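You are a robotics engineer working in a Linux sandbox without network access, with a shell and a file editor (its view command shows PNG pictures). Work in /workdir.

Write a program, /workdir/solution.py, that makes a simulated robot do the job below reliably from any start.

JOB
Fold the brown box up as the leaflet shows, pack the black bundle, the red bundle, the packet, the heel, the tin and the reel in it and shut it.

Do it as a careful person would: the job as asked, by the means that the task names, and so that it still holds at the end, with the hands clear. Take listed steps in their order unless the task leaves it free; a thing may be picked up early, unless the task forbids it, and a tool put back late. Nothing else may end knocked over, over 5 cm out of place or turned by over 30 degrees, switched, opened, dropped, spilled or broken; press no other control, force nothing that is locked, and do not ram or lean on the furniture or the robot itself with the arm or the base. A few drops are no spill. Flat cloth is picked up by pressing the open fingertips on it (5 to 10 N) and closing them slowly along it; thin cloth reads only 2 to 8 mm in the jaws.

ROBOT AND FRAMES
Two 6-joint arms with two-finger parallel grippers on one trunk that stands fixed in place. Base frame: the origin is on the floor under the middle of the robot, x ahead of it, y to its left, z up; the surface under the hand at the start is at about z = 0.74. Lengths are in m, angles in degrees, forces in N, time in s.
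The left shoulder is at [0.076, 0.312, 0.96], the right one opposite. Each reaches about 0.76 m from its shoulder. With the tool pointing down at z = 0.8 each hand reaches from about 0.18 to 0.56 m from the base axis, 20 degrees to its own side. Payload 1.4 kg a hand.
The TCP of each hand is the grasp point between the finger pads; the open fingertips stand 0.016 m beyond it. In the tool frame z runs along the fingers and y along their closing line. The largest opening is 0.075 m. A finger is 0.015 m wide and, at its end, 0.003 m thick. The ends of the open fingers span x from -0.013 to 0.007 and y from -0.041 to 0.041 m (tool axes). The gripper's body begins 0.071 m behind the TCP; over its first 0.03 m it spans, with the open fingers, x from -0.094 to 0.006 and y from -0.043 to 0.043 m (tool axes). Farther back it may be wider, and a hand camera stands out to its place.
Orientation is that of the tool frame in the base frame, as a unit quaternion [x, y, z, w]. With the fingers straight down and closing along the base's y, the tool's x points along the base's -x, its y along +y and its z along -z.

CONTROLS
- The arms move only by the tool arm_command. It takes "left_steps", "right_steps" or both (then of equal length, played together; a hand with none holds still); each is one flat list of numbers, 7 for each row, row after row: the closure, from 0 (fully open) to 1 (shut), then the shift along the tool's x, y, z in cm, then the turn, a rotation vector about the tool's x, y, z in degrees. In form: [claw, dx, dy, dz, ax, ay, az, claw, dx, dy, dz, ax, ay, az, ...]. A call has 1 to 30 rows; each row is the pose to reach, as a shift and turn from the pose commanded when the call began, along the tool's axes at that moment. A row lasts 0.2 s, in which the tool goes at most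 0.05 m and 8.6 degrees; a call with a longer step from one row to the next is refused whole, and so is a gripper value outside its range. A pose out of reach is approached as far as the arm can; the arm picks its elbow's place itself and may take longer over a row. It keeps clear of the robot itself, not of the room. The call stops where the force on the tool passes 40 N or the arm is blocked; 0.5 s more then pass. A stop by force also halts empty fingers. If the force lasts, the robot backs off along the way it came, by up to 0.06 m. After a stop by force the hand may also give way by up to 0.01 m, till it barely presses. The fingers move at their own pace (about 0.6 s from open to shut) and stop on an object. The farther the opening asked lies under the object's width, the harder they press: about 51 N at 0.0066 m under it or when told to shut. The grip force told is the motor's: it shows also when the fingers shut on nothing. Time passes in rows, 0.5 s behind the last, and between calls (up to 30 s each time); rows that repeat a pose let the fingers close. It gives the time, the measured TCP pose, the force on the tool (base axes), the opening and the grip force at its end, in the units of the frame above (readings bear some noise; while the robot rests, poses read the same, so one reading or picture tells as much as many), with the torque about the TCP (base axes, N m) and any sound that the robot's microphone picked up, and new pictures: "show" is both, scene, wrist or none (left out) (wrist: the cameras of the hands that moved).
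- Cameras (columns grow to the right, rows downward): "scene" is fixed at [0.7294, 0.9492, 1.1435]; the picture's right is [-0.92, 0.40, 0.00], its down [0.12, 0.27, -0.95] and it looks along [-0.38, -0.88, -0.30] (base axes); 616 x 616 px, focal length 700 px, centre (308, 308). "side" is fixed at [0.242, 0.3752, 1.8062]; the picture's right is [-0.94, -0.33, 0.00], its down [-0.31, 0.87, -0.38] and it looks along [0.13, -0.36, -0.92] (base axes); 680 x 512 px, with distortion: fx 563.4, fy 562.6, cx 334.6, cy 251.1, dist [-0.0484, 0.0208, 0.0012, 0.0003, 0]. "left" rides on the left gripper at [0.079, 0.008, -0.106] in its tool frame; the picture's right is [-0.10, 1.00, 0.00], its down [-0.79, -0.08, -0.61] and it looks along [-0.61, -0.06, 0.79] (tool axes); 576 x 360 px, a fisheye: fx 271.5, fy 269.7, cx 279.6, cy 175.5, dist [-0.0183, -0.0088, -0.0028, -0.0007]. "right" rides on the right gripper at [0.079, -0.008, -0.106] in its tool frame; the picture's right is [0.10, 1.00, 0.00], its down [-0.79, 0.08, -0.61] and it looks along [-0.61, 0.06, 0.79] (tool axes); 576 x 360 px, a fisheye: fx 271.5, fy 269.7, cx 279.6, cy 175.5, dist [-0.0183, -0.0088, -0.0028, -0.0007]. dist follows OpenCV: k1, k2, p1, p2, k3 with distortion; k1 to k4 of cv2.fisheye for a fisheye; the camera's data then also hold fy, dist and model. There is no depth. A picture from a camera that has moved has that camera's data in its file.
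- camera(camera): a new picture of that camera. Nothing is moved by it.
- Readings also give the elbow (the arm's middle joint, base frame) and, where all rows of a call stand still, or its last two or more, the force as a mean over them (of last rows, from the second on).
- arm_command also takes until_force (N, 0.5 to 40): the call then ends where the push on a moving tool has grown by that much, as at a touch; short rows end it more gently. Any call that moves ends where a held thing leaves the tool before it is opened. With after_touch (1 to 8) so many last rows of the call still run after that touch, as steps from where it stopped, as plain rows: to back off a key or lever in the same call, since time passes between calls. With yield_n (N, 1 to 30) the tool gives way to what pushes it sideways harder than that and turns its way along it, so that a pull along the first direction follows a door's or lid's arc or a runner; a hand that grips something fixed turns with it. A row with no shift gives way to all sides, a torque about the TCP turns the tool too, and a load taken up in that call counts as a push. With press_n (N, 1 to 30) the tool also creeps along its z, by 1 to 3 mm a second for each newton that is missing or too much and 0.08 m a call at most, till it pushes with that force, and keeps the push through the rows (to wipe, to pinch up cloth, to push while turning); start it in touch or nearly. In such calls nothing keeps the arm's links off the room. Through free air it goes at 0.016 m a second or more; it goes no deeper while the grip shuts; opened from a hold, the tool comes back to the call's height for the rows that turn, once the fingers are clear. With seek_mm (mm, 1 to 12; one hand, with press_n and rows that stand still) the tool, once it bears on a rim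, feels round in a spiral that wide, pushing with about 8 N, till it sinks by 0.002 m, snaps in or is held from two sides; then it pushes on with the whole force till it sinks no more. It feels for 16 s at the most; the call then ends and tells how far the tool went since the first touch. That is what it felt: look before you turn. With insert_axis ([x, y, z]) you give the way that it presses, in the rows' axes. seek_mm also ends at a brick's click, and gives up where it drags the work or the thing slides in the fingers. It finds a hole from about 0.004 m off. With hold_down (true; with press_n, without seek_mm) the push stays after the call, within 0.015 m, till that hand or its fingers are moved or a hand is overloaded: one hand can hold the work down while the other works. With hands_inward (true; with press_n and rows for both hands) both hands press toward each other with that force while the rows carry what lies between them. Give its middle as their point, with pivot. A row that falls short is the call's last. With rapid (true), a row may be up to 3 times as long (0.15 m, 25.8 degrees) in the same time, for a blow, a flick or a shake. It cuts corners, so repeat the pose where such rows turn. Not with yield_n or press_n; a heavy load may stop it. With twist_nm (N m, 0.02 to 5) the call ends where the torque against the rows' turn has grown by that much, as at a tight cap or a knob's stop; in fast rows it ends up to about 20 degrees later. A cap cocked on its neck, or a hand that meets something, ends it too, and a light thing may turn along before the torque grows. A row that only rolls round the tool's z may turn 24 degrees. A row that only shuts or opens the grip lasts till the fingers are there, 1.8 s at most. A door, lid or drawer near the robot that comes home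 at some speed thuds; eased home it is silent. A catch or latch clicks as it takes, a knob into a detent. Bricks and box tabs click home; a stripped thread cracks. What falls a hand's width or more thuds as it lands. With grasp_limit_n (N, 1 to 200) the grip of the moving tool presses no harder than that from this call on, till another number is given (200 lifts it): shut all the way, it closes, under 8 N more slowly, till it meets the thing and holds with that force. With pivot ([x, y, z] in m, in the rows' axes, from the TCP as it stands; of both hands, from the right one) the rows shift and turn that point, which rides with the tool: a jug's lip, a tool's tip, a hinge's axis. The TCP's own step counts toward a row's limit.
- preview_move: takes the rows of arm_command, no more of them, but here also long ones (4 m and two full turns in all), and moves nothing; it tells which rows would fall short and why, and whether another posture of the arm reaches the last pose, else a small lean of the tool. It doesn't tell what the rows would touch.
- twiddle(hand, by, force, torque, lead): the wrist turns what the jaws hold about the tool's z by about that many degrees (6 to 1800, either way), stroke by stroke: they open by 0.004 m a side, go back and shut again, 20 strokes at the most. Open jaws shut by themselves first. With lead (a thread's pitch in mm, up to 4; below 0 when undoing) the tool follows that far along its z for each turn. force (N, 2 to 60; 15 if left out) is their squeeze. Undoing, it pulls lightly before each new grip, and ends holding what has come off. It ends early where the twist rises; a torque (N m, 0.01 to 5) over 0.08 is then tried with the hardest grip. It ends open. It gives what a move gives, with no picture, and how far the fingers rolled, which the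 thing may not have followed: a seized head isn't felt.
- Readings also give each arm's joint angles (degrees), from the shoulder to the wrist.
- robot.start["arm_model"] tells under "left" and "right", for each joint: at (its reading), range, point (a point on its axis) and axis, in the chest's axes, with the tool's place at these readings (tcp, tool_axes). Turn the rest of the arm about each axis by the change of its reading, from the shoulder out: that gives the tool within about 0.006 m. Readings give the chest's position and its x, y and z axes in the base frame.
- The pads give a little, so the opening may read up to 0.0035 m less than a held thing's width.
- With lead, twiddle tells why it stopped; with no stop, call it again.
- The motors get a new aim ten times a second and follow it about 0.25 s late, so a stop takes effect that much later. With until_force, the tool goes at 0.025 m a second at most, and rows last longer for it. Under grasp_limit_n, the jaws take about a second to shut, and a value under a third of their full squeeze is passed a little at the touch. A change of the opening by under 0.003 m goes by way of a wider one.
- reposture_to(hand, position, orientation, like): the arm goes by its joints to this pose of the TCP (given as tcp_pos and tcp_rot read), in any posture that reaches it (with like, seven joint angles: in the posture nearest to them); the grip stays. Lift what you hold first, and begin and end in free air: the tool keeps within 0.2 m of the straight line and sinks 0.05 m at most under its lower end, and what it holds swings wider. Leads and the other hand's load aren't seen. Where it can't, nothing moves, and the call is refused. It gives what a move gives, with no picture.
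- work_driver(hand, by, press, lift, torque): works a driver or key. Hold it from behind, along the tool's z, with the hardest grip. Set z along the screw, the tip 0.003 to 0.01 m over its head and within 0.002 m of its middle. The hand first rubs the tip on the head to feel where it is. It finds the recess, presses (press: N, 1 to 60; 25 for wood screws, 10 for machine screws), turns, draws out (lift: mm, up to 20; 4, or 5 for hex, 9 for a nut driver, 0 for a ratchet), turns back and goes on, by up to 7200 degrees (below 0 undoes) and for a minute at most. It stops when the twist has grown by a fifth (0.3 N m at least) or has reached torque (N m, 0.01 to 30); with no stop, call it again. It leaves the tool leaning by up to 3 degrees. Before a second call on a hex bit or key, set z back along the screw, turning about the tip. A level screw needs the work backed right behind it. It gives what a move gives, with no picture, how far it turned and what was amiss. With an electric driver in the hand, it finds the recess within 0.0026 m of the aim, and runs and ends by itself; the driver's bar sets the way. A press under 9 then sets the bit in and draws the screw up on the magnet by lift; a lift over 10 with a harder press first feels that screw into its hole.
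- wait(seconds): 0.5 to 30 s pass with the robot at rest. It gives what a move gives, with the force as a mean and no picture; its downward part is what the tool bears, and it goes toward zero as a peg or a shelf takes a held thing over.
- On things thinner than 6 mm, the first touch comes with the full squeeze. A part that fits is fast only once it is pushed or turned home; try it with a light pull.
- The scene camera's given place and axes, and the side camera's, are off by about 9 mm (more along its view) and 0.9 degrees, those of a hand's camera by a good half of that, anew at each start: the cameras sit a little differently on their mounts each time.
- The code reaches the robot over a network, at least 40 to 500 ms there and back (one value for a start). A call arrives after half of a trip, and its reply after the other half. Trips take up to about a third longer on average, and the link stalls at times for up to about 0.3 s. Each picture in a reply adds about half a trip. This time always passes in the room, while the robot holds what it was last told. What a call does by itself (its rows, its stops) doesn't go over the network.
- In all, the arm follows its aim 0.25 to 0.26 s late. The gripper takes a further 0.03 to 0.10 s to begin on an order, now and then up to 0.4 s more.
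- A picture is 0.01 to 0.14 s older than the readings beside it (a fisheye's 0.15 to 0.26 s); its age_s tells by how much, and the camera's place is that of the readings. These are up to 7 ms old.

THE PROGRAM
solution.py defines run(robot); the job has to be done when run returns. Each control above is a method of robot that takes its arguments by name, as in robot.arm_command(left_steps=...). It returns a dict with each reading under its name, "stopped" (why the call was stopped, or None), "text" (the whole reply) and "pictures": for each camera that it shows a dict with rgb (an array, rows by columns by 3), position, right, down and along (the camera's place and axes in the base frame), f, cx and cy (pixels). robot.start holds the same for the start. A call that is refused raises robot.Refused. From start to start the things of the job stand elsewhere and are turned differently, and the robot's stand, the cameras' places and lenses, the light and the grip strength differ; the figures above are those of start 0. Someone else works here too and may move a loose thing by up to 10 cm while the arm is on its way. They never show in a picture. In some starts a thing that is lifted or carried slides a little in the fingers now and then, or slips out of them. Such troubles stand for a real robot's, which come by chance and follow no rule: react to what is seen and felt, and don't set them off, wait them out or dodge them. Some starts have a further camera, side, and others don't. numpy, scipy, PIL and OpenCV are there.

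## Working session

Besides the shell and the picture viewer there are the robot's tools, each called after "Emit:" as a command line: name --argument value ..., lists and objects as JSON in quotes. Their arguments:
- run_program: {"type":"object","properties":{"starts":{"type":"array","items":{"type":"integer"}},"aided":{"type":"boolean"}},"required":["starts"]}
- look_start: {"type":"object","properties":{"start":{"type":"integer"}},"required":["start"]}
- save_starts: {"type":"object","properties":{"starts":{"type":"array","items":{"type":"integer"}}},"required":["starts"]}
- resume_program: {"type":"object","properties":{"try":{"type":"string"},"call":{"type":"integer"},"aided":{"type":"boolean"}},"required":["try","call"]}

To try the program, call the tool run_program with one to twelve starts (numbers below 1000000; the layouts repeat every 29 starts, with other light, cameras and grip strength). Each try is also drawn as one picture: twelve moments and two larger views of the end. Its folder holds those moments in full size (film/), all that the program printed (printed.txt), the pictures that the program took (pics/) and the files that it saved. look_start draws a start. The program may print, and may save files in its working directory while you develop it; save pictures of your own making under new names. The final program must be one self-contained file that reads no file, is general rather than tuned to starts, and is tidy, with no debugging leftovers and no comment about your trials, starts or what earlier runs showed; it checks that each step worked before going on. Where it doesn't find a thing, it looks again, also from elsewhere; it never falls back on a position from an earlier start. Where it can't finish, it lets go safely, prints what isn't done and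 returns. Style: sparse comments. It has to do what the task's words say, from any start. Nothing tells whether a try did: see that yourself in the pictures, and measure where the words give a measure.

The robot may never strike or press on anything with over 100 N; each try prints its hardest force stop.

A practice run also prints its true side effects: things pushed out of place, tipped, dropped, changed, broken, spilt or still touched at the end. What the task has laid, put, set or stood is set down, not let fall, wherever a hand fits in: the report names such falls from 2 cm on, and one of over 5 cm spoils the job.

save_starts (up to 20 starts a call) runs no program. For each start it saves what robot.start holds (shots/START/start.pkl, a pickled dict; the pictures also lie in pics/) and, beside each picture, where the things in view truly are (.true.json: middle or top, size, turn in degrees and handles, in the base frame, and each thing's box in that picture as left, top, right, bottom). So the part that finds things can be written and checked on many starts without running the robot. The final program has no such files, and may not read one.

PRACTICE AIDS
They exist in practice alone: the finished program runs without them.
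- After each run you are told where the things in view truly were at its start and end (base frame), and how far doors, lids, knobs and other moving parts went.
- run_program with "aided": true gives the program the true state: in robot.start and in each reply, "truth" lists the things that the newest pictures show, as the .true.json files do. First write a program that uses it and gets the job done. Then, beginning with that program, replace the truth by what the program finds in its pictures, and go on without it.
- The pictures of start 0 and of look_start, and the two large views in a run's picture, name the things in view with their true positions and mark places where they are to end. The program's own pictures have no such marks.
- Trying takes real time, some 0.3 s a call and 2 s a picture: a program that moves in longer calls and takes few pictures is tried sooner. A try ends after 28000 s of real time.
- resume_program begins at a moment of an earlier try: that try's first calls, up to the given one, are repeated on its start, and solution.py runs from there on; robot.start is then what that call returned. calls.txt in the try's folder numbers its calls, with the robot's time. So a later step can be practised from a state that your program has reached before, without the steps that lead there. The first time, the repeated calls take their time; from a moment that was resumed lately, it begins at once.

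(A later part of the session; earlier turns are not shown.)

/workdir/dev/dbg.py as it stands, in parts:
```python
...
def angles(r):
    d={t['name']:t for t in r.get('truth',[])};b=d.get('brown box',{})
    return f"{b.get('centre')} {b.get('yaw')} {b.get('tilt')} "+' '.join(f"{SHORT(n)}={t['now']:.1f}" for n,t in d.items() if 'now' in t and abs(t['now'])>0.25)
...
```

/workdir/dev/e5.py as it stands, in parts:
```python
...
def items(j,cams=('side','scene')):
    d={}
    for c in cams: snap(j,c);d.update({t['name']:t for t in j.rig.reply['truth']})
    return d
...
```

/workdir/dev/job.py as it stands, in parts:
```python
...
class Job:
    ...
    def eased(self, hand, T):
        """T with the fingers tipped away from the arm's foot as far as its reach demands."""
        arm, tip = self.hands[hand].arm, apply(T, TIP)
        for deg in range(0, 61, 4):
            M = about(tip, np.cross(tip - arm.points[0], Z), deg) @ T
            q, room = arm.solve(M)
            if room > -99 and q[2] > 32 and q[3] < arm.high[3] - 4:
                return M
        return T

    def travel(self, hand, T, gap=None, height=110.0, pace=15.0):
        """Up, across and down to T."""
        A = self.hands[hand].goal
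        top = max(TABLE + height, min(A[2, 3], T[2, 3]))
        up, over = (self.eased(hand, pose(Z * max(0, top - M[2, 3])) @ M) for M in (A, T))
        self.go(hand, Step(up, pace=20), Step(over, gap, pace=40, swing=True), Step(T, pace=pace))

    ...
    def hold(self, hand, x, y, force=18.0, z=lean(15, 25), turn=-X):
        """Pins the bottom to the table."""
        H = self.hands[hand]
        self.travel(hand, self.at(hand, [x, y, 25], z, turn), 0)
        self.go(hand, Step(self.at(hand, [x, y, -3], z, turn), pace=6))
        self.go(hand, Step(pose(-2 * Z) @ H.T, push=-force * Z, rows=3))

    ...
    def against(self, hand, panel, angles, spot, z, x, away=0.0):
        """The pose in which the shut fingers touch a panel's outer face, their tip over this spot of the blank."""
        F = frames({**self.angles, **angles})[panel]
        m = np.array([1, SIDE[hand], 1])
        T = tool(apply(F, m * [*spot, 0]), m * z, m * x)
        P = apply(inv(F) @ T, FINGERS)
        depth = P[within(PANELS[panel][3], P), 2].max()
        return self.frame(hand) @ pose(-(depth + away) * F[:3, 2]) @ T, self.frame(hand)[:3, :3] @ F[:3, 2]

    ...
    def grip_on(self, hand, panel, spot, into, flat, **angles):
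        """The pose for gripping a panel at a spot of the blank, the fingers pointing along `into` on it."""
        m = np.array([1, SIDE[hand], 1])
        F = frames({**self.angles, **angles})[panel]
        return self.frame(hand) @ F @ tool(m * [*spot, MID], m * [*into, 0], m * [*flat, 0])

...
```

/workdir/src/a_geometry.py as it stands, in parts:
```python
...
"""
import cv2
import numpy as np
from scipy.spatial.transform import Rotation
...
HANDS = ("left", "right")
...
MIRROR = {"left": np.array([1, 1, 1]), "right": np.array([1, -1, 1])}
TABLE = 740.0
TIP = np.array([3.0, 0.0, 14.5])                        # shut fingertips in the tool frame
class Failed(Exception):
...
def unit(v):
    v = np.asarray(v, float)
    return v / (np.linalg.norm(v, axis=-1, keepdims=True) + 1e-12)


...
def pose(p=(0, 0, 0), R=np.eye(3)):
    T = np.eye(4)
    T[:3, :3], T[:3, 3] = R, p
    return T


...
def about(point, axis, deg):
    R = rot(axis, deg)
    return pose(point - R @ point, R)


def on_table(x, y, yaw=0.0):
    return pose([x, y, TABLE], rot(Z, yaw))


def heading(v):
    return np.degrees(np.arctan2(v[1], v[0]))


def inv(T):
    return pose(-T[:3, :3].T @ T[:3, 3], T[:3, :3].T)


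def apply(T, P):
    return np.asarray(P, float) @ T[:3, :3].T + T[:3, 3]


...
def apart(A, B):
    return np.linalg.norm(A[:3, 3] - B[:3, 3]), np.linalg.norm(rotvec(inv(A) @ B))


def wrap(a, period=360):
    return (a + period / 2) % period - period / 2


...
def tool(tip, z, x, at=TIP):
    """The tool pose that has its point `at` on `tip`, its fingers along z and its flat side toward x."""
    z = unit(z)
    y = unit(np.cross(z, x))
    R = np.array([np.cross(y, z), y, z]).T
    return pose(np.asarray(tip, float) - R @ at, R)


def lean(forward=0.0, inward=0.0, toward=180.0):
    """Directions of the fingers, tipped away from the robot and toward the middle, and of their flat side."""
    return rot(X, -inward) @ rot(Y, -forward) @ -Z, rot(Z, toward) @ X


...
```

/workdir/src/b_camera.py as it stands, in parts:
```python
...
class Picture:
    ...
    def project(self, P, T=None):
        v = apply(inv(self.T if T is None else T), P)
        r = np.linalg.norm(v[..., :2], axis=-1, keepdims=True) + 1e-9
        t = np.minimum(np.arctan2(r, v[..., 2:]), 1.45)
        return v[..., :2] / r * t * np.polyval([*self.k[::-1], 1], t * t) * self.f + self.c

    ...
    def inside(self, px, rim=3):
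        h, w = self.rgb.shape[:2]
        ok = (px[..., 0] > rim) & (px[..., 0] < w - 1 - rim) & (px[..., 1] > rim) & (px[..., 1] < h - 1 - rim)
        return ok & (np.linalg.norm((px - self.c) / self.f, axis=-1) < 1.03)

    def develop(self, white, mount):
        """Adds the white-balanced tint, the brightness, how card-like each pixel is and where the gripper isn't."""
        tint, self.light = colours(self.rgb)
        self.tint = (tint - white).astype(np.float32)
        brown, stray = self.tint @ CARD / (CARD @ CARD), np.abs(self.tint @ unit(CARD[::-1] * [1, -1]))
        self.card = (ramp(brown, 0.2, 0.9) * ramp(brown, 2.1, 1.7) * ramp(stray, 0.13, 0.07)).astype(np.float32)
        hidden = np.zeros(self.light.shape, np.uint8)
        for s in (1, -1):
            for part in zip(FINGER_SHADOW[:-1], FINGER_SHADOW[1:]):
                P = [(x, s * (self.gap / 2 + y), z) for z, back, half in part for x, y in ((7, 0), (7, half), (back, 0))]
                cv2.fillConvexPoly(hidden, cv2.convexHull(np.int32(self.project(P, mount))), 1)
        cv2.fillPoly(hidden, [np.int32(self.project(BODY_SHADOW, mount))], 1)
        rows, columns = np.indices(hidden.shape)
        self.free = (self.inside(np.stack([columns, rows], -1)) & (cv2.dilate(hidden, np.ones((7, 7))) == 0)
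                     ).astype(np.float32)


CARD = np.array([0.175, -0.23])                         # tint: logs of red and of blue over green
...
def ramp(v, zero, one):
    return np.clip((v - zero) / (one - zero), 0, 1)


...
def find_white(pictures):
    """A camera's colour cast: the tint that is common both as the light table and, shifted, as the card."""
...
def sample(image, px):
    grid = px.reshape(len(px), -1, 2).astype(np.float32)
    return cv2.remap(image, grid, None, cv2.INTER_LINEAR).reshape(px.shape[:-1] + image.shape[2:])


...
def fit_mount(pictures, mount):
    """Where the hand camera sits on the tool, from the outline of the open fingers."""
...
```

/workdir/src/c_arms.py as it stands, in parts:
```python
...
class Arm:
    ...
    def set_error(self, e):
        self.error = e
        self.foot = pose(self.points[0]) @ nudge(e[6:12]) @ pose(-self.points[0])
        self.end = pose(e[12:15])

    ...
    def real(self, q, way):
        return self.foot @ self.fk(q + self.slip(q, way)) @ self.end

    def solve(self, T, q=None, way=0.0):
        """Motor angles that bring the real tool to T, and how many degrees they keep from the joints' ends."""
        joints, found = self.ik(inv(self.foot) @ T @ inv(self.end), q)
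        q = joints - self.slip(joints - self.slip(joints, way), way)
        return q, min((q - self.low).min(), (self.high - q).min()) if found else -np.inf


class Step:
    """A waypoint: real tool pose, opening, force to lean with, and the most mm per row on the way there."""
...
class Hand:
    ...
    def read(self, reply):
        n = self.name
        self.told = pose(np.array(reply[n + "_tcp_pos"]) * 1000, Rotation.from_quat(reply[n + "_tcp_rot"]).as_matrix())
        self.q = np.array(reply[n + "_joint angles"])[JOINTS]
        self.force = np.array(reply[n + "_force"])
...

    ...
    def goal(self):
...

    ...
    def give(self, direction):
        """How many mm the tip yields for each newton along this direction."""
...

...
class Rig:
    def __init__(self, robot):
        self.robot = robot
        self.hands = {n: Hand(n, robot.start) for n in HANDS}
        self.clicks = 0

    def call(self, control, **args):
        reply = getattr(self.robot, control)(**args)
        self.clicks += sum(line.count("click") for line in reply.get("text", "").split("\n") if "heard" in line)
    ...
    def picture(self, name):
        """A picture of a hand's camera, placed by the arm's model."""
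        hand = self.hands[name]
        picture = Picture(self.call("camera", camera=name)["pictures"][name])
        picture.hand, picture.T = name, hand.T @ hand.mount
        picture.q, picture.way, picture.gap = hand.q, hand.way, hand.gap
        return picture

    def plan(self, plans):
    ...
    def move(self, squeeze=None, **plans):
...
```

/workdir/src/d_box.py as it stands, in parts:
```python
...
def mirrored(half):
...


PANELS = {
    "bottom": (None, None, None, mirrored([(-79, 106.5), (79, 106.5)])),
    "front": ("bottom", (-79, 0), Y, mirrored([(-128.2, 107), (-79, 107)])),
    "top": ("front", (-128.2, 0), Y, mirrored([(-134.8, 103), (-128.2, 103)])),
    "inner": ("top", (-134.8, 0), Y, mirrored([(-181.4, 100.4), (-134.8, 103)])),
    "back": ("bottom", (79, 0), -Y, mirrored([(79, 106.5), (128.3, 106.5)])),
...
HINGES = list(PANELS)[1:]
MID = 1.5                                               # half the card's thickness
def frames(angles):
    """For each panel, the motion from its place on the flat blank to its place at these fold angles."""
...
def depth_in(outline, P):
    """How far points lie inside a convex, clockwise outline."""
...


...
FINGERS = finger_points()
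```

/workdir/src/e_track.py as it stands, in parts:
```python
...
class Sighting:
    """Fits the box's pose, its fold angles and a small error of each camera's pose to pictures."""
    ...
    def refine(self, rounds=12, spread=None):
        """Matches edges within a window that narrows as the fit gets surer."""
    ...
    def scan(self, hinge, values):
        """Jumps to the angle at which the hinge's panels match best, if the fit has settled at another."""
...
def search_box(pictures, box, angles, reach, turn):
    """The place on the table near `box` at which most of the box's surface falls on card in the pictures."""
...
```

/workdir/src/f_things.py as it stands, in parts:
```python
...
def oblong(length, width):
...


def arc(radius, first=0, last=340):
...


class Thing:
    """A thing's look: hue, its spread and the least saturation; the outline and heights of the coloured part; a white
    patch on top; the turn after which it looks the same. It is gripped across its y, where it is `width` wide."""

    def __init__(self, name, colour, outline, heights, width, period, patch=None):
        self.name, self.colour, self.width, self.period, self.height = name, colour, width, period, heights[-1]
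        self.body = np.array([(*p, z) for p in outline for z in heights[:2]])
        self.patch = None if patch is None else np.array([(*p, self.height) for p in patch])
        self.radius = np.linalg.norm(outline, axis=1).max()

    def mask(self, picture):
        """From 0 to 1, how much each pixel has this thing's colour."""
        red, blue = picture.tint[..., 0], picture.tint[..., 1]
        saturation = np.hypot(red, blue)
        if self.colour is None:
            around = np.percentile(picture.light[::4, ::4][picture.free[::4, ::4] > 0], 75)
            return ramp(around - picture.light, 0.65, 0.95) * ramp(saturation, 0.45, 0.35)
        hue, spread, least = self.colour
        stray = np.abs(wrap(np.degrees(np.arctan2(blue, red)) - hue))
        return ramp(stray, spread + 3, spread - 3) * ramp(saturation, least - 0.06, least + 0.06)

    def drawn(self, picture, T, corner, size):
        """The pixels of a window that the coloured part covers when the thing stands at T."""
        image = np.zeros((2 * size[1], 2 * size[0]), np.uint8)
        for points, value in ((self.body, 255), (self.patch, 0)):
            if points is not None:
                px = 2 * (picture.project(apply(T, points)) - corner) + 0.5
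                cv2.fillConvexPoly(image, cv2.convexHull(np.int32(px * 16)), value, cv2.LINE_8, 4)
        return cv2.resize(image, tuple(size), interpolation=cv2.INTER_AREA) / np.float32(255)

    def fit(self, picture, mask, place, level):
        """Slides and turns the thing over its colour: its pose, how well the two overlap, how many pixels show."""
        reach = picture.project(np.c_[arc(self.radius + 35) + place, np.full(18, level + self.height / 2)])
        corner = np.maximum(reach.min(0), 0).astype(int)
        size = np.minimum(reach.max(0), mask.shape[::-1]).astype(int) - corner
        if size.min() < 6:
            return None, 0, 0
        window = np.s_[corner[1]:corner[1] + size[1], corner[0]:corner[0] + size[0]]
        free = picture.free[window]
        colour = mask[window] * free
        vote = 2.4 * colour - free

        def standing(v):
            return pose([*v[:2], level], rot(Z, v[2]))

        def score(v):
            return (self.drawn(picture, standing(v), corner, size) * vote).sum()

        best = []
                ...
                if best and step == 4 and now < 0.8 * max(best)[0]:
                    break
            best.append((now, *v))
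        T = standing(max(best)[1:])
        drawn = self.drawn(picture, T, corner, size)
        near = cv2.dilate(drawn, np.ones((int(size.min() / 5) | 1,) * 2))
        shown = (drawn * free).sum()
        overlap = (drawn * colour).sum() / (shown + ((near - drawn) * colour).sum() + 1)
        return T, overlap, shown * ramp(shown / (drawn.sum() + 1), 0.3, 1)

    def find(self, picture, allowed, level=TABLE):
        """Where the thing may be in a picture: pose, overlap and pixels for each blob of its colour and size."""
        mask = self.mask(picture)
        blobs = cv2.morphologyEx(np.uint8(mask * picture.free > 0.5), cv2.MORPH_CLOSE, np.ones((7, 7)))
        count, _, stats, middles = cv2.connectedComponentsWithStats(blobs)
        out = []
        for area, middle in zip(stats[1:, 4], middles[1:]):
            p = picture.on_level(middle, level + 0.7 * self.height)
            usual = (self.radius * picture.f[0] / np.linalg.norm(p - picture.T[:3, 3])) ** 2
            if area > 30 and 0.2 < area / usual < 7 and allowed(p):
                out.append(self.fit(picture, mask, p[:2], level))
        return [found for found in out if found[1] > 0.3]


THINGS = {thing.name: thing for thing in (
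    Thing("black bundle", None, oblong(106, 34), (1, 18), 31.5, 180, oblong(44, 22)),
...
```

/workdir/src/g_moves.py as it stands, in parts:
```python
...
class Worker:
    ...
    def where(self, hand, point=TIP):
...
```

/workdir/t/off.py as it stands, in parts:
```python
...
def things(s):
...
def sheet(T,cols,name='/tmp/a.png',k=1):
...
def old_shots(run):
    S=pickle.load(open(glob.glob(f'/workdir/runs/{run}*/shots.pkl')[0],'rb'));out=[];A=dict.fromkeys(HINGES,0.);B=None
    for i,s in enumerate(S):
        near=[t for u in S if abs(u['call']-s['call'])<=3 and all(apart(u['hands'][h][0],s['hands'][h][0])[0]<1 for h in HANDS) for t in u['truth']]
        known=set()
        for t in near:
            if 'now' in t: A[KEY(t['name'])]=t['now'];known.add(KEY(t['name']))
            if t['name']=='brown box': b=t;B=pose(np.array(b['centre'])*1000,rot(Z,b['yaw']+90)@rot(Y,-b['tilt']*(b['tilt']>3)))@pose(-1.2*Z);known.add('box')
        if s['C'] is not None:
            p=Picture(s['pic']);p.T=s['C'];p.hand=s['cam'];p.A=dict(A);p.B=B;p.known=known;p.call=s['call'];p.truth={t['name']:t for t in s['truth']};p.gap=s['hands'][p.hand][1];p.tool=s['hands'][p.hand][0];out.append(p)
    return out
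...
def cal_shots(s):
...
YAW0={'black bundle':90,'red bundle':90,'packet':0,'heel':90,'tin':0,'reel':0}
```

View /tmp/a.png

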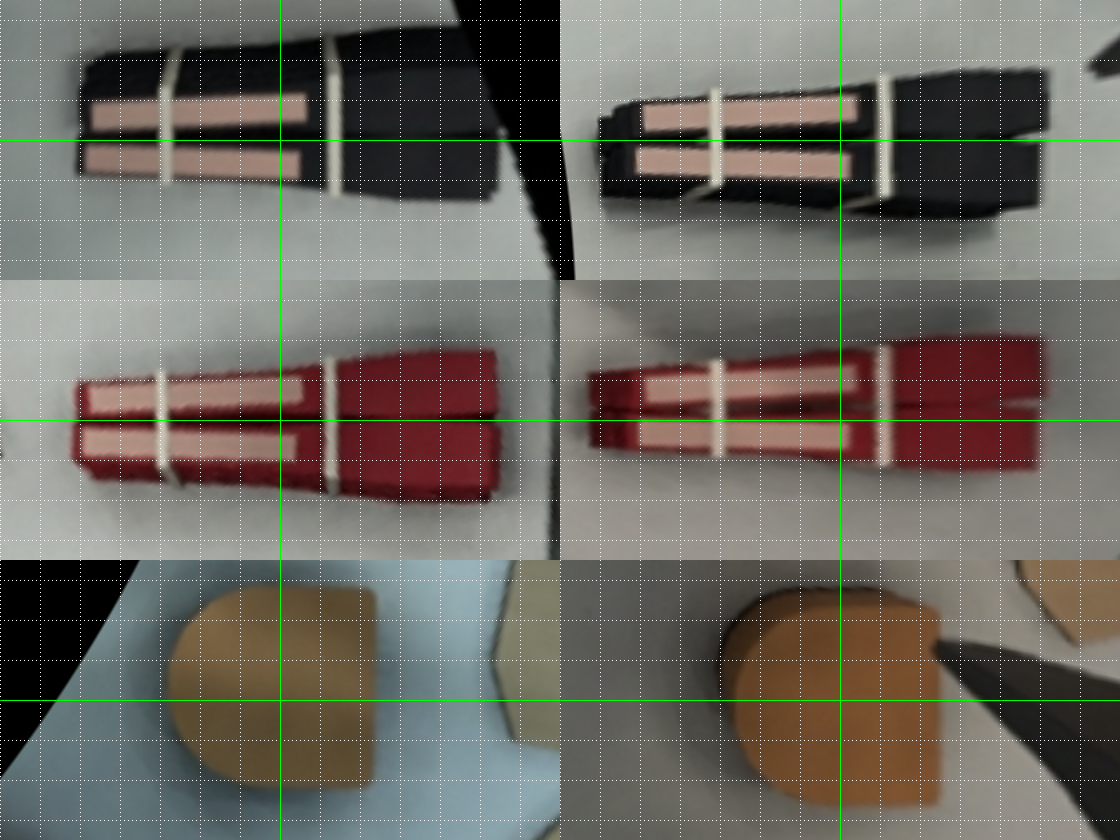

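```bash
cd /workdir; python3 - <<'EOF'
s=open('src/f_things.py').read()
a=s.index('    def mask(self, picture):');b=s.index('    def drawn(')
s=s[:a]+'''    def mask(self, picture):
        """From 0 to 1, how much each pixel has this thing's colour."""
        if self.colour:
            return coloured(picture, *self.colour)
        around = np.percentile(picture.light[::4, ::4][picture.free[::4, ::4] > 0], 75)
        return ramp(around - picture.light, 0.7, 1.0) * ramp(picture.saturation, 0.3, 0.22)

'''+s[b:]
s=s.replace('''class Thing:''','''def coloured(picture, hue, spread, least):
    stray = np.abs(wrap(picture.hue - hue))
    return ramp(stray, spread + 3, spread - 3) * ramp(picture.saturation, 0.85 * least, 1.15 * least)


class Thing:''')
s=s.replace('''    def fit(self, picture, mask, place, level):''','''    def fit(self, picture, mask, strips, place, level):''')
s=s.replace('''        colour = mask[window] * free
''','''        colour = np.maximum(mask[window], strips[window]) * free
''')
s=s.replace('''        return T, overlap, shown''','''        if "bundle" in self.name:
            overlap *= ramp(min((drawn * part[window]).sum() for part in (mask, strips * (1 - mask))) / (shown + 1), 0, 0.06)
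        return T, overlap, shown''')
s=s.replace('''        mask = self.mask(picture)
''','''        mask = self.mask(picture)
        strips = coloured(picture, *PINK) * ramp(picture.saturation, 0.45, 0.35) * ("bundle" in self.name)
''')
s=s.replace('self.fit(picture, mask, p[:2], level)','self.fit(picture, mask, strips, p[:2], level)')
s=s.replace('np.uint8(mask * picture.free > 0.5)','np.uint8(np.maximum(mask, strips) * picture.free > 0.5)')
s=s.replace('''        count, _, stats, middles = cv2.connectedComponentsWithStats(blobs)
        out = []
        for area, middle in zip(stats[1:, 4], middles[1:]):''','''        count, labels, stats, middles = cv2.connectedComponentsWithStats(blobs)
        own, pink = (np.bincount(labels.ravel(), part.ravel()) / (stats[:, 4] + 1) for part in (mask, strips))
        likely = (np.arange(count) > 0) & (own > 0.2) & (pink >= 0.03 * ("bundle" in self.name))
        out = []
        for area, middle in zip(stats[likely, 4], middles[likely]):''')
a=s.index('THINGS = {')
s=s[:a]+'''PINK = (-12, 20, 0.12)
BUNDLE = mirrored([(-51, 10), (33, 16.5), (53, 16.5)])
THINGS = {thing.name: thing for thing in (
    Thing("black bundle", None, BUNDLE, (1, 19), 31.5, 360),
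    Thing("red bundle", (8, 25, 0.45), BUNDLE, (1, 19), 31.5, 360),
    Thing("packet", (-148, 28, 0.25), oblong(58, 40), (0, 22), 40, 180, oblong(47, 27)),
    Thing("heel", (-50, 14, 0.44), np.r_[arc(25, 90, 270) - [1, 0], [(26, -24), (26, 24)]], (0, 22), 48, 360),
    Thing("tin", (-78, 14, 0.55), arc(24), (12, 20), 46, 0),
    Thing("reel", (137, 28, 0.35), arc(16), (2, 28, 30), 33, 0, arc(17.5)))}
'''
open('src/f_things.py','w').write(s)
s=open('src/b_camera.py').read()
s=s.replace('''        self.tint = (tint - white).astype(np.float32)
        brown, stray = self.tint @ CARD / (CARD @ CARD), np.abs(self.tint @ unit(CARD[::-1] * [1, -1]))
''','''        tint = (tint - white).astype(np.float32)
        self.hue, self.saturation = np.degrees(np.arctan2(tint[..., 1], tint[..., 0])), np.linalg.norm(tint, axis=-1)
        brown, stray = tint @ CARD / (CARD @ CARD), np.abs(tint @ unit(CARD[::-1] * [1, -1]))
''').replace("Adds the white-balanced tint, the brightness,","Adds the white-balanced colour, the brightness,")
open('src/b_camera.py','w').write(s)
EOF
cat > /tmp/w.py <<'EOF'
exec(open('/workdir/t/off.py').read())
import time
R={n:[] for n in THINGS};F=[]
t0=time.time();N=0
for s in (0,2,7,11,14,23):
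    B,P=cal_shots(s);tr=things(s)
    for p in P: tr.update(p.truth)
    b=tr['brown box'];M=B@inv(on_table(b['centre'][0]*1000,b['centre'][1]*1000,b['yaw']+90))
    for i,p in enumerate(P):
        for n,t in THINGS.items():
            N+=1
            c=apply(M,np.array(tr[n]['centre'])*1000)
            for T,ov,px in t.find(p,lambda q:150<q[0]<850 and abs(q[1])<520):
                d=T[:2,3]-c[:2]
                if np.linalg.norm(d)<30: R[n].append((ov,px,*d,wrap(heading(T[:3,0])-tr[n]['yaw']-YAW0[n]-heading(M[:3,0]),t.period or 1),s,i,np.linalg.norm(c-p.T[:3,3])))
                elif ov>.5 and px>100: F.append((n,s,i,round(float(ov),2),int(px),T[:2,3].round().tolist()))
print('time',(time.time()-t0)/N)
for n,r in R.items():
    r=np.array(r);g=r[r[:,1]>300];c=g[g[:,7]<260]
    print(n,len(r),len(g),'ov',np.percentile(g[:,0],[0,10,50,90]).round(2).tolist(),'err',np.percentile(np.hypot(g[:,2],g[:,3]),[50,90,100]),'yaw',np.percentile(g[:,4],[0,10,50,90,100]),'| close',len(c),np.percentile(np.hypot(c[:,2],c[:,3]),[50,90,100]),np.percentile(np.abs(c[:,4]),[50,90,100]))
print(len(F))
for f in F[:25]: print(f)
EOF
python3 /tmp/w.py
```

```text
time 0.13433198726665208
black bundle 136 124 ov [0.69, 0.76, 0.84, 0.87] err [ 3.5  7.7 29.6] yaw [-22.   -1.6   0.    1.5 171.7] | close 23 [ 3.   5.6 17.9] [  0.5   2.1 171.7]
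red bundle 113 96 ov [0.79, 0.86, 0.89, 0.91] err [ 3.8  9.2 12.8] yaw [-170.    -1.2    0.1    1.5    6. ] | close 11 [1.9 4.3 5.2] [  0.7   2.9 170. ]
packet 145 107 ov [0.33, 0.63, 0.74, 0.82] err [ 3.9  9.9 17.5] yaw [-23.1  -4.5  -0.4   6.8  88.6] | close 12 [2.6 4.  4.1] [0.8 3.2 3.9]
heel 116 81 ov [0.69, 0.75, 0.81, 0.88] err [ 6.9 13.5 24.6] yaw [-173.2 -142.2  -10.4   98.2  176.3] | close 6 [4.1 7.3 7.6] [ 2.8 10.2 12.1]
tin 126 56 ov [0.42, 0.82, 0.89, 0.92] err [ 3.6  7.  12.2] yaw [-0.4 -0.2 -0.   0.2  0.2] | close 6 [2.9 4.5 4.6] [0.1 0.2 0.2]
reel 124 39 ov [0.62, 0.72, 0.78, 0.82] err [3.2 7.  9.3] yaw [-0.4 -0.4 -0.2  0.2  0.2] | close 4 [3.4 4.6 4.9] [0.3 0.4 0.4]
9
('tin', 0, 0, 0.71, 128, [361.0, -472.0])
('tin', 0, 6, 0.74, 105, [358.0, -452.0])
('black bundle', 0, 27, 0.72, 447, [361.0, 296.0])
('tin', 2, 9, 0.74, 148, [452.0, -448.0])
('black bundle', 2, 27, 0.72, 509, [352.0, 292.0])
('tin', 2, 28, 0.76, 296, [459.0, -451.0])
('tin', 11, 23, 0.71, 114, [501.0, -500.0])
('tin', 11, 24, 0.62, 306, [478.0, -489.0])
('tin', 11, 28, 0.77, 187, [517.0, -495.0])
```

```bash
cd /workdir; cat > /tmp/u.py <<'EOF'
exec(open('/workdir/t/off.py').read())
T=[]
g=np.stack(np.meshgrid(np.arange(560,-560,-3.),np.arange(850,60,-3.),[TABLE]),-1)[:,:,0][...,[1,0,2]]
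for s in (0,2,7,11,14,23):
    B,P=cal_shots(s);S=[];W=[]
    for p in P[:8]:
        px=p.project(g);w=sample(p.free,px)*p.inside(px);S.append(np.where(w[...,None]>.9,sample(p.rgb,px).astype(float),np.nan))
    im=np.nan_to_num(np.nanmedian(S,0)).astype(np.uint8)
    for x in (200,400,600,800): im[int((850-x)/3),::4]=(255,0,0)
    for y in (-400,-200,0,200,400): im[::4,int((560-y)/3)]=(255,0,0)
    T.append(im)
sheet(T,3)
EOF
python3 /tmp/u.py 2>/dev/null
```

```text
(no output)
```

View /tmp/a.png

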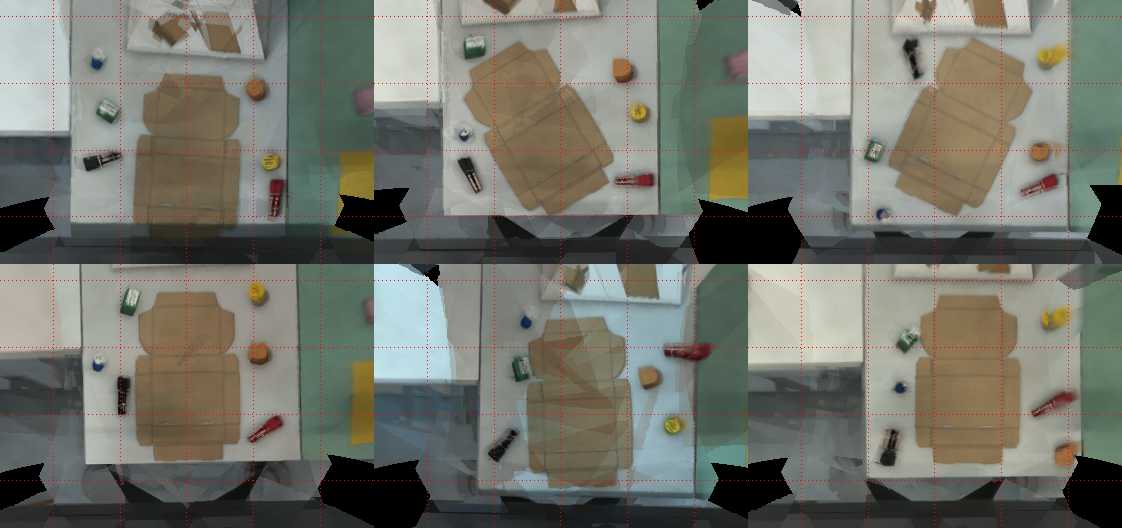

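```bash
cd /workdir; python3 - <<'EOF'
s=open('src/a_geometry.py').read()
s=s.replace("import cv2\n","import time\n\nimport cv2\n")
s=s.replace('''def inv(T):''','''def flat(T):
    return on_table(T[0, 3], T[1, 3], heading(T[:3, 0]))


def inv(T):''')
open('src/a_geometry.py','w').write(s)
s=open('src/c_arms.py').read()
s=s.replace('''        self.clicks = 0

    def call(self, control, **args):
''','''        self.clicks, self.still = 0, True

    def call(self, control, **args):
        self.still = control == "camera"
''')
s=s.replace('''        """A picture of a hand's camera, placed by the arm's model."""
        hand = self.hands[name]
        picture = Picture(self.call("camera", camera=name)["pictures"][name])
        picture.hand, picture.T = name, hand.T @ hand.mount
        picture.q, picture.way, picture.gap = hand.q, hand.way, hand.gap
        return picture
''','''        if not self.still:
            time.sleep(0.25)
        hand = self.hands[name]
        picture = Picture(self.call("camera", camera=name)["pictures"][name])
        picture.hand, picture.q, picture.way, picture.gap = name, hand.q, hand.way, hand.gap
        return self.locate(picture)

    def locate(self, picture):
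        """Places the camera of a picture by the arm's model."""
        hand = self.hands[picture.hand]
        T = hand.arm.real(picture.q, picture.way)
        picture.T, picture.tip = T @ hand.mount, apply(T, TIP)
        return picture
''')
open('src/c_arms.py','w').write(s)
s=open('src/f_things.py').read()
s+='''

def find_thing(thing, pictures, allowed):
    """The pose that most of the pictures agree on, or None."""
    found = [f for picture in pictures for f in thing.find(picture, allowed) if f[1] > 0.5 and f[2] > 20]
    weights = np.array([overlap ** 4 * np.sqrt(pixels) for _, overlap, pixels in found])
    places = np.array([T[:3, 3] for T, _, _ in found])
    support = [weights[np.linalg.norm(places - p, axis=1) < 25].sum() + w for p, w in zip(places, weights)]
    return found[np.argmax(support)][0] if found else None


def table_middle(pictures, near):
    """The y of the table's middle, from its two sides."""
    ys = np.arange(-160, 161, 4.0) + near
    grid = np.stack(np.meshgrid(np.arange(280, 440, 8), np.arange(8, 45, 6), TABLE), -1).reshape(-1, 3)
    total = np.zeros(len(ys))
    for picture in pictures:
        bright = np.percentile(picture.light[picture.free > 0], 80)
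        plain = np.float32(ramp(picture.light - bright, -0.9, -0.4) * ramp(picture.saturation, 0.16, 0.08))
        for side in (1, -1):
            inner, outer = (picture.project(grid * [1, s * side, 1] + np.outer(ys + side * TABLE_HALF, Y)[:, None])
                            for s in (-1, 1))
            shown = sample(picture.free, inner) * sample(picture.free, outer)
            total += ((sample(plain, inner) - sample(plain, outer)) * shown).sum(1)
    return ys[total.argmax()]
'''
s=s.replace("PINK = (-12","TABLE_HALF = 320\nPINK = (-12")
open('src/f_things.py','w').write(s)
EOF
cat > src/g_moves.py <<'EOF'


# ---- looking and moving

# Fingertip places over the table with their leans, for the survey and for measuring the arms' errors.
WATCH = (335, 240, 250, 6, 24, 110)
SURVEY = [(300, 230, 255, 8, 0, 180), (470, 290, 225, 10, 0, 90), (310, 270, 250, 8, 0, 90), WATCH]
TOUR = [(300, 200, 100, 0, 0, 150), (330, 80, 85, 0, 0, 180), (350, 25, 85, 15, 25, 180), (460, 40, 90, 15, 22, 180),
        (360, 130, 95, 10, 45, 180), (430, 130, 90, 22, 0, 180), (455, 110, 90, -4, 5, 160), (490, 220, 90, 0, 0, 110),
        (450, 50, 150, -8, 32, 110), (400, -30, 100, 28, 15, 90), (390, 75, 85, 0, 0, 90), (290, 10, 100, 0, 25, 90),
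        (290, 70, 90, 8, -12, 80), (270, 140, 110, 0, 40, 95), WATCH]
CAMERA_SIGMA = np.repeat([2.5, 0.6], 3)


class Worker:
    def __init__(self, robot):
        self.rig = Rig(robot)
        self.hands = self.rig.hands
        self.box, self.white = None, {}
        self.angles, self.doubt = dict.fromkeys(HINGES, 0.0), dict.fromkeys(HINGES, 0.4)
        self.offset = dict.fromkeys(HANDS, np.eye(4))

    def picture(self, hand):
        picture = self.rig.picture(hand)
        if self.white:
            picture.develop(self.white[hand], self.hands[hand].mount)
        return picture

    def survey(self, poses=SURVEY, hands=HANDS):
        pictures = []
        for place in poses:
            self.rig.move(**{h: [Step(self.over_table(h, *place), 75, pace=40, swing=True), Step()] for h in hands})
            pictures += map(self.picture, hands)
        return pictures

    def calibrate(self):
        """Measures the cameras' mounts and colours and the arms' errors, with the flat blank as the gauge."""
        def sight(pictures, box):
            return Sighting(pictures, box, self.angles, [0.01] * 6, self.doubt, np.repeat([15, 3], 3)).refine()

        pictures = self.survey()
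        for name, hand in self.hands.items():
            own = [p for p in pictures if p.hand == name]
            self.white[name], hand.mount = find_white(own), fit_mount(own, hand.mount)
            for picture in own:
                self.rig.locate(picture).develop(self.white[name], hand.mount)
        for _ in range(3):
            box = search_box(pictures, on_table(400, 0), self.angles, 200, 60)
            tours = [self.survey(TOUR, [hand]) for hand in HANDS]
            sightings = [sight([p], box) for p in pictures + tours[0] + tours[1]]
            good = [s for s in sightings if s.matched > 20 and s.share > 0.85]
            if min(sum(s.pictures[0].hand == hand for s in good) for hand in HANDS) >= 8:
                self.box, misses = calibrate(self.hands, good, box)
                if np.mean(misses > 4) < 0.08:
                    pictures = [self.rig.locate(p) for p in pictures]
                    self.look()
                    if apart(self.box, flat(box))[0] < 40:
                        return pictures
            for hand in self.hands.values():
                hand.arm.set_error(0 * hand.arm.error)
            pictures = self.survey()
        raise Failed("the flat blank was not found")

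    def expect(self, doubt, angles):
        self.angles.update(angles)
        self.doubt.update(dict.fromkeys(angles, doubt))

    def look(self, *hands, near=False, tipped=False, scan=()):
        """Updates the box's pose and folds; `near` also keeps what the pictures show of each arm's error."""
        pictures = [self.picture(hand) for hand in hands or HANDS]

        def sight(box, sigma):
            seen = Sighting(pictures, box, self.angles, sigma, self.doubt, CAMERA_SIGMA).refine()
            for hinge in scan:
                seen.scan(hinge, np.arange(-4, 126, 3.0))
            return seen

        seen = sight(self.box, [8, 8, 5, 3, 3, 4]) if tipped else sight(flat(self.box), [6, 6, 0.3, 0.2, 0.2, 2])
        if seen.share < 0.7 and not tipped:
            wide = sight(search_box(pictures, flat(self.box), self.angles, 120, 30), [10, 10, 0.3, 0.2, 0.2, 4])
            if wide.share > seen.share + 0.15 and wide.matched > seen.matched:
                seen = wide
        self.box, self.angles = seen.box, seen.angles
        self.doubt = {n: min(self.doubt[n], 2 + 1.5 * seen.doubt[n]) for n in HINGES}
        self.offset = dict.fromkeys(HANDS, np.eye(4))
        if near:
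            self.offset.update({p.hand: p.T @ inv(camera) for p, camera in zip(pictures, seen.cameras)})
        return seen

    def frame(self, hand):
        return self.offset[hand] @ self.box

    def at(self, hand, tip, z=-Z, x=-X, point=TIP, frame=None):
        m = MIRROR[hand]
        return (self.frame(hand) if frame is None else frame) @ tool(m * tip, m * z, m * x, m * point)

    def over_table(self, hand, x, y, z, *angles):
        return self.at(hand, [x, y, z], *lean(*angles), frame=on_table(0, 0))

    def way(self, hand, v):
        return self.frame(hand)[:3, :3] @ (MIRROR[hand] * v)

    def where(self, hand, point=TIP):
        return MIRROR[hand] * apply(inv(self.frame(hand)) @ self.hands[hand].T, MIRROR[hand] * point)

    def go(self, hand, *steps, squeeze=None):
        self.rig.move(squeeze, **{hand: steps})

    def attempt(self, hand, *steps, squeeze=None):
        try:
            self.go(hand, *steps, squeeze=squeeze)
        except Stopped:
            return False
        return True

    def eased(self, hand, T):
        """T with the fingers tipped away from the arm's foot as far as its reach demands."""
        arm, tip = self.hands[hand].arm, apply(T, TIP)
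        for deg in range(0, 61, 4):
            M = about(tip, np.cross(tip - arm.points[0], Z), deg) @ T
            q, room = arm.solve(M)
            if room > -np.inf and q[2] > 32 and q[3] < arm.high[3] - 4:
                return M
        return T

    def travel(self, hand, T, gap=None, height=110.0, pace=15.0):
        """Up, across and down to T."""
        A = self.hands[hand].goal
        top = max(TABLE + height, min(A[2, 3], T[2, 3]))
        up, over = (self.eased(hand, pose(Z * max(0, top - M[2, 3])) @ M) for M in (A, T))
        self.go(hand, Step(up, pace=20), Step(over, gap, pace=40, swing=True), Step(T, pace=pace))

    def park(self, *hands):
        for hand in hands or HANDS:
            H, T = self.hands[hand], self.over_table(hand, *WATCH)
            if apart(H.goal, T)[0] > 15:
                up = self.eased(hand, pose(Z * max(0, TABLE + 170 - H.goal[2, 3])) @ H.goal)
                self.go(hand, Step(up, pace=20), Step(T, pace=40, swing=True), Step(gap=75, rows=2))

    def hold(self, hand, x, y, force, inward):
        """Pins the bottom to the table."""
        self.travel(hand, self.at(hand, [x, y, 25], *lean(15, inward)), 0)
        self.go(hand, Step(self.at(hand, [x, y, -3], *lean(15, inward)), pace=6))
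        self.go(hand, Step(pose(-2 * Z) @ self.hands[hand].T, push=-force * Z, rows=3))

    def let_up(self, hand, by=25):
        self.go(hand, Step(rows=2), Step(self.eased(hand, pose(by * Z) @ self.hands[hand].goal), pace=10))

    def let_go(self, hand, gap=30, by=55):
        H = self.hands[hand]
        if H.push.any():
            self.attempt(hand, Step(H.T, rows=3))
        self.attempt(hand, Step(None, gap, rows=3))
        self.go(hand, Step(H.goal @ pose(-by * Z), pace=14))

    def against(self, hand, panel, angles, spot, z, x, away=0.0):
        """The pose in which the shut fingers touch a panel's outer face, their tip over this spot of the blank."""
        F, m = frames({**self.angles, **angles})[panel], MIRROR[hand]
        T = tool(apply(F, m * [*spot, 0]), m * z, m * x)
        P = apply(inv(F) @ T, FINGERS)
        depth = P[depth_in(PANELS[panel][3], P) > 0, 2].max()
        return self.frame(hand) @ pose(-(depth + away) * F[:3, 2]) @ T, self.frame(hand)[:3, :3] @ F[:3, 2]

    def grip_on(self, hand, panel, angles, spot, into, flat_side):
        """The pose for gripping a panel at a spot of the blank, the fingers pointing along `into` on it."""
        F, m = frames({**self.angles, **angles})[panel], MIRROR[hand]
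        return self.frame(hand) @ F @ tool(m * [*spot, MID], m * [*into, 0], m * [*flat_side, 0])

    def push_over(self, hand, panel, spot, leaning, end, force, back, also=lambda a: {}):
        """Pushes a panel round its crease, leaning on it as hard as it takes, and follows it as it springs back."""
        H, first, steps = self.hands[hand], self.angles[panel], []

        def at(a, away=0.0):
            return self.against(hand, panel, {panel: a, **also(a)}, spot, *leaning(a), away)

        for a in np.linspace(first, end, int((end - first) / 8) + 2):
            T, normal = at(a)
            steps.append(Step(T, push=normal * force * min(1, (a - first) / 20), pace=6))
        self.go(hand, *steps)
        most = 2.5 * force
        for _ in range(6):
            self.go(hand, Step(T, push=normal * force, pace=5, rows=2))
            short = (apply(T, TIP) - H.tip) @ normal
            if short < 1.5 or force >= most:
                break
            force = min(most, force + 0.8 * short / H.give(normal))
        self.go(hand, *[Step(at(a, 3)[0], pace=6) for a in np.linspace(end, end - back, 7)[1:]])
EOF
grep -n "hold(\|def run\|side_up\|pinch_ear" runs/030_start10/*.py dev/e2.py 2>/dev/null | head; ls runs/030_start10 | head -20; sed -n 1,200p runs/072_start10/printed.txt | grep -n "" | sed -n 1,12p | cut -c1-200
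```

```text
runs/030_start10/solution.py:613:    def hold(self, hand, x, y, force=18.0, z=lean(15, 25), turn=-X):
runs/030_start10/solution.py:630:    def pinch_ear(self, hand, pitch=22):
runs/030_start10/solution.py:683:    def side_up(self, hand):
runs/030_start10/solution.py:686:        self.hold(OTHER[hand], 0, 25)
runs/030_start10/solution.py:856:def run(robot):
runs/030_start10/solution.py:860:    j.pinch_ear('left');j.slide('left',pose([368,0,740]));j.sense('slid')
runs/030_start10/solution.py:861:    g=j.side_up('left');j.push_over('left','left side',(10,145),g,135,5,back=70);j.sense('rest')
runs/030_start10/solution.py:863:    j.pinch_ear('right');j.sense()
runs/030_start10/solution.py:864:    g=j.side_up('right');j.push_over('right','right side',(10,145),g,140,6,back=70);j.sense('rest')
runs/030_start10/solution.py:866:    j.hold('left',112,30,15,lean(15,22))
a.pkl
b.pkl
calls.txt
film
film.png
pics
printed.txt
solution.py
1:#63  [0.376, -0.006, 0.741] -89.0 0 Lside=76.0 Lfear=-1.0 Lbear=-1.0 Rside=72.2
2: press (np.float64(-2.8074414767132616), 1.3) [-41.   88.9  32.1] [-1.1 -0.1  1.8]
3:#71 pressed [0.377, -0.007, 0.741] -90.0 0 Rfear=145.8 Rside=62.5 Lbear=-1.0
4:#72 right front ear [0.377, -0.007, 0.741] -90.0 0 Rfear=81.2 Lbear=-1.0 Rside=62.6
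5: press (np.float64(-10.160893420016357), 1.3) [ 31.2 103.7  29.6] [ 2.2  1.2 -1. ]
6:#78 pressed [0.377, -0.007, 0.741] -90.0 0 Rbear=171.5 Rside=60.7 Lbear=-1.0 Rfear=77.6 Lside=75.9
7:#79 right back ear [0.377, -0.007, 0.741] -90.0 0 Rbear=107.3 Lbear=-1.0 Rside=60.7 Lside=75.9
8:   OFF 81 left 31 mm 3.3 deg [27.3 47.2 81.3 26.8 77.3 33.1] [ 0.1  0.3 -1.1]
9:#87  [0.377, -0.007, 0.741] -90.0 0 Rbear=93.0 Rside=60.7 Lbear=-1.0 Lside=75.9
10: press (np.float64(0.8018956515736752), 1.3) [-43.9  82.6  25.1] [ 0.7 -1.1 -0.1]
11:#92 pressed [0.377, -0.007, 0.741] -90.0 0 Lfear=143.2 Lside=70.9 Rbear=93.0
12:#93 left front ear [0.377, -0.007, 0.741] -90.0 0 Lfear=84.2 Rbear=93.0 Lside=70.9
```

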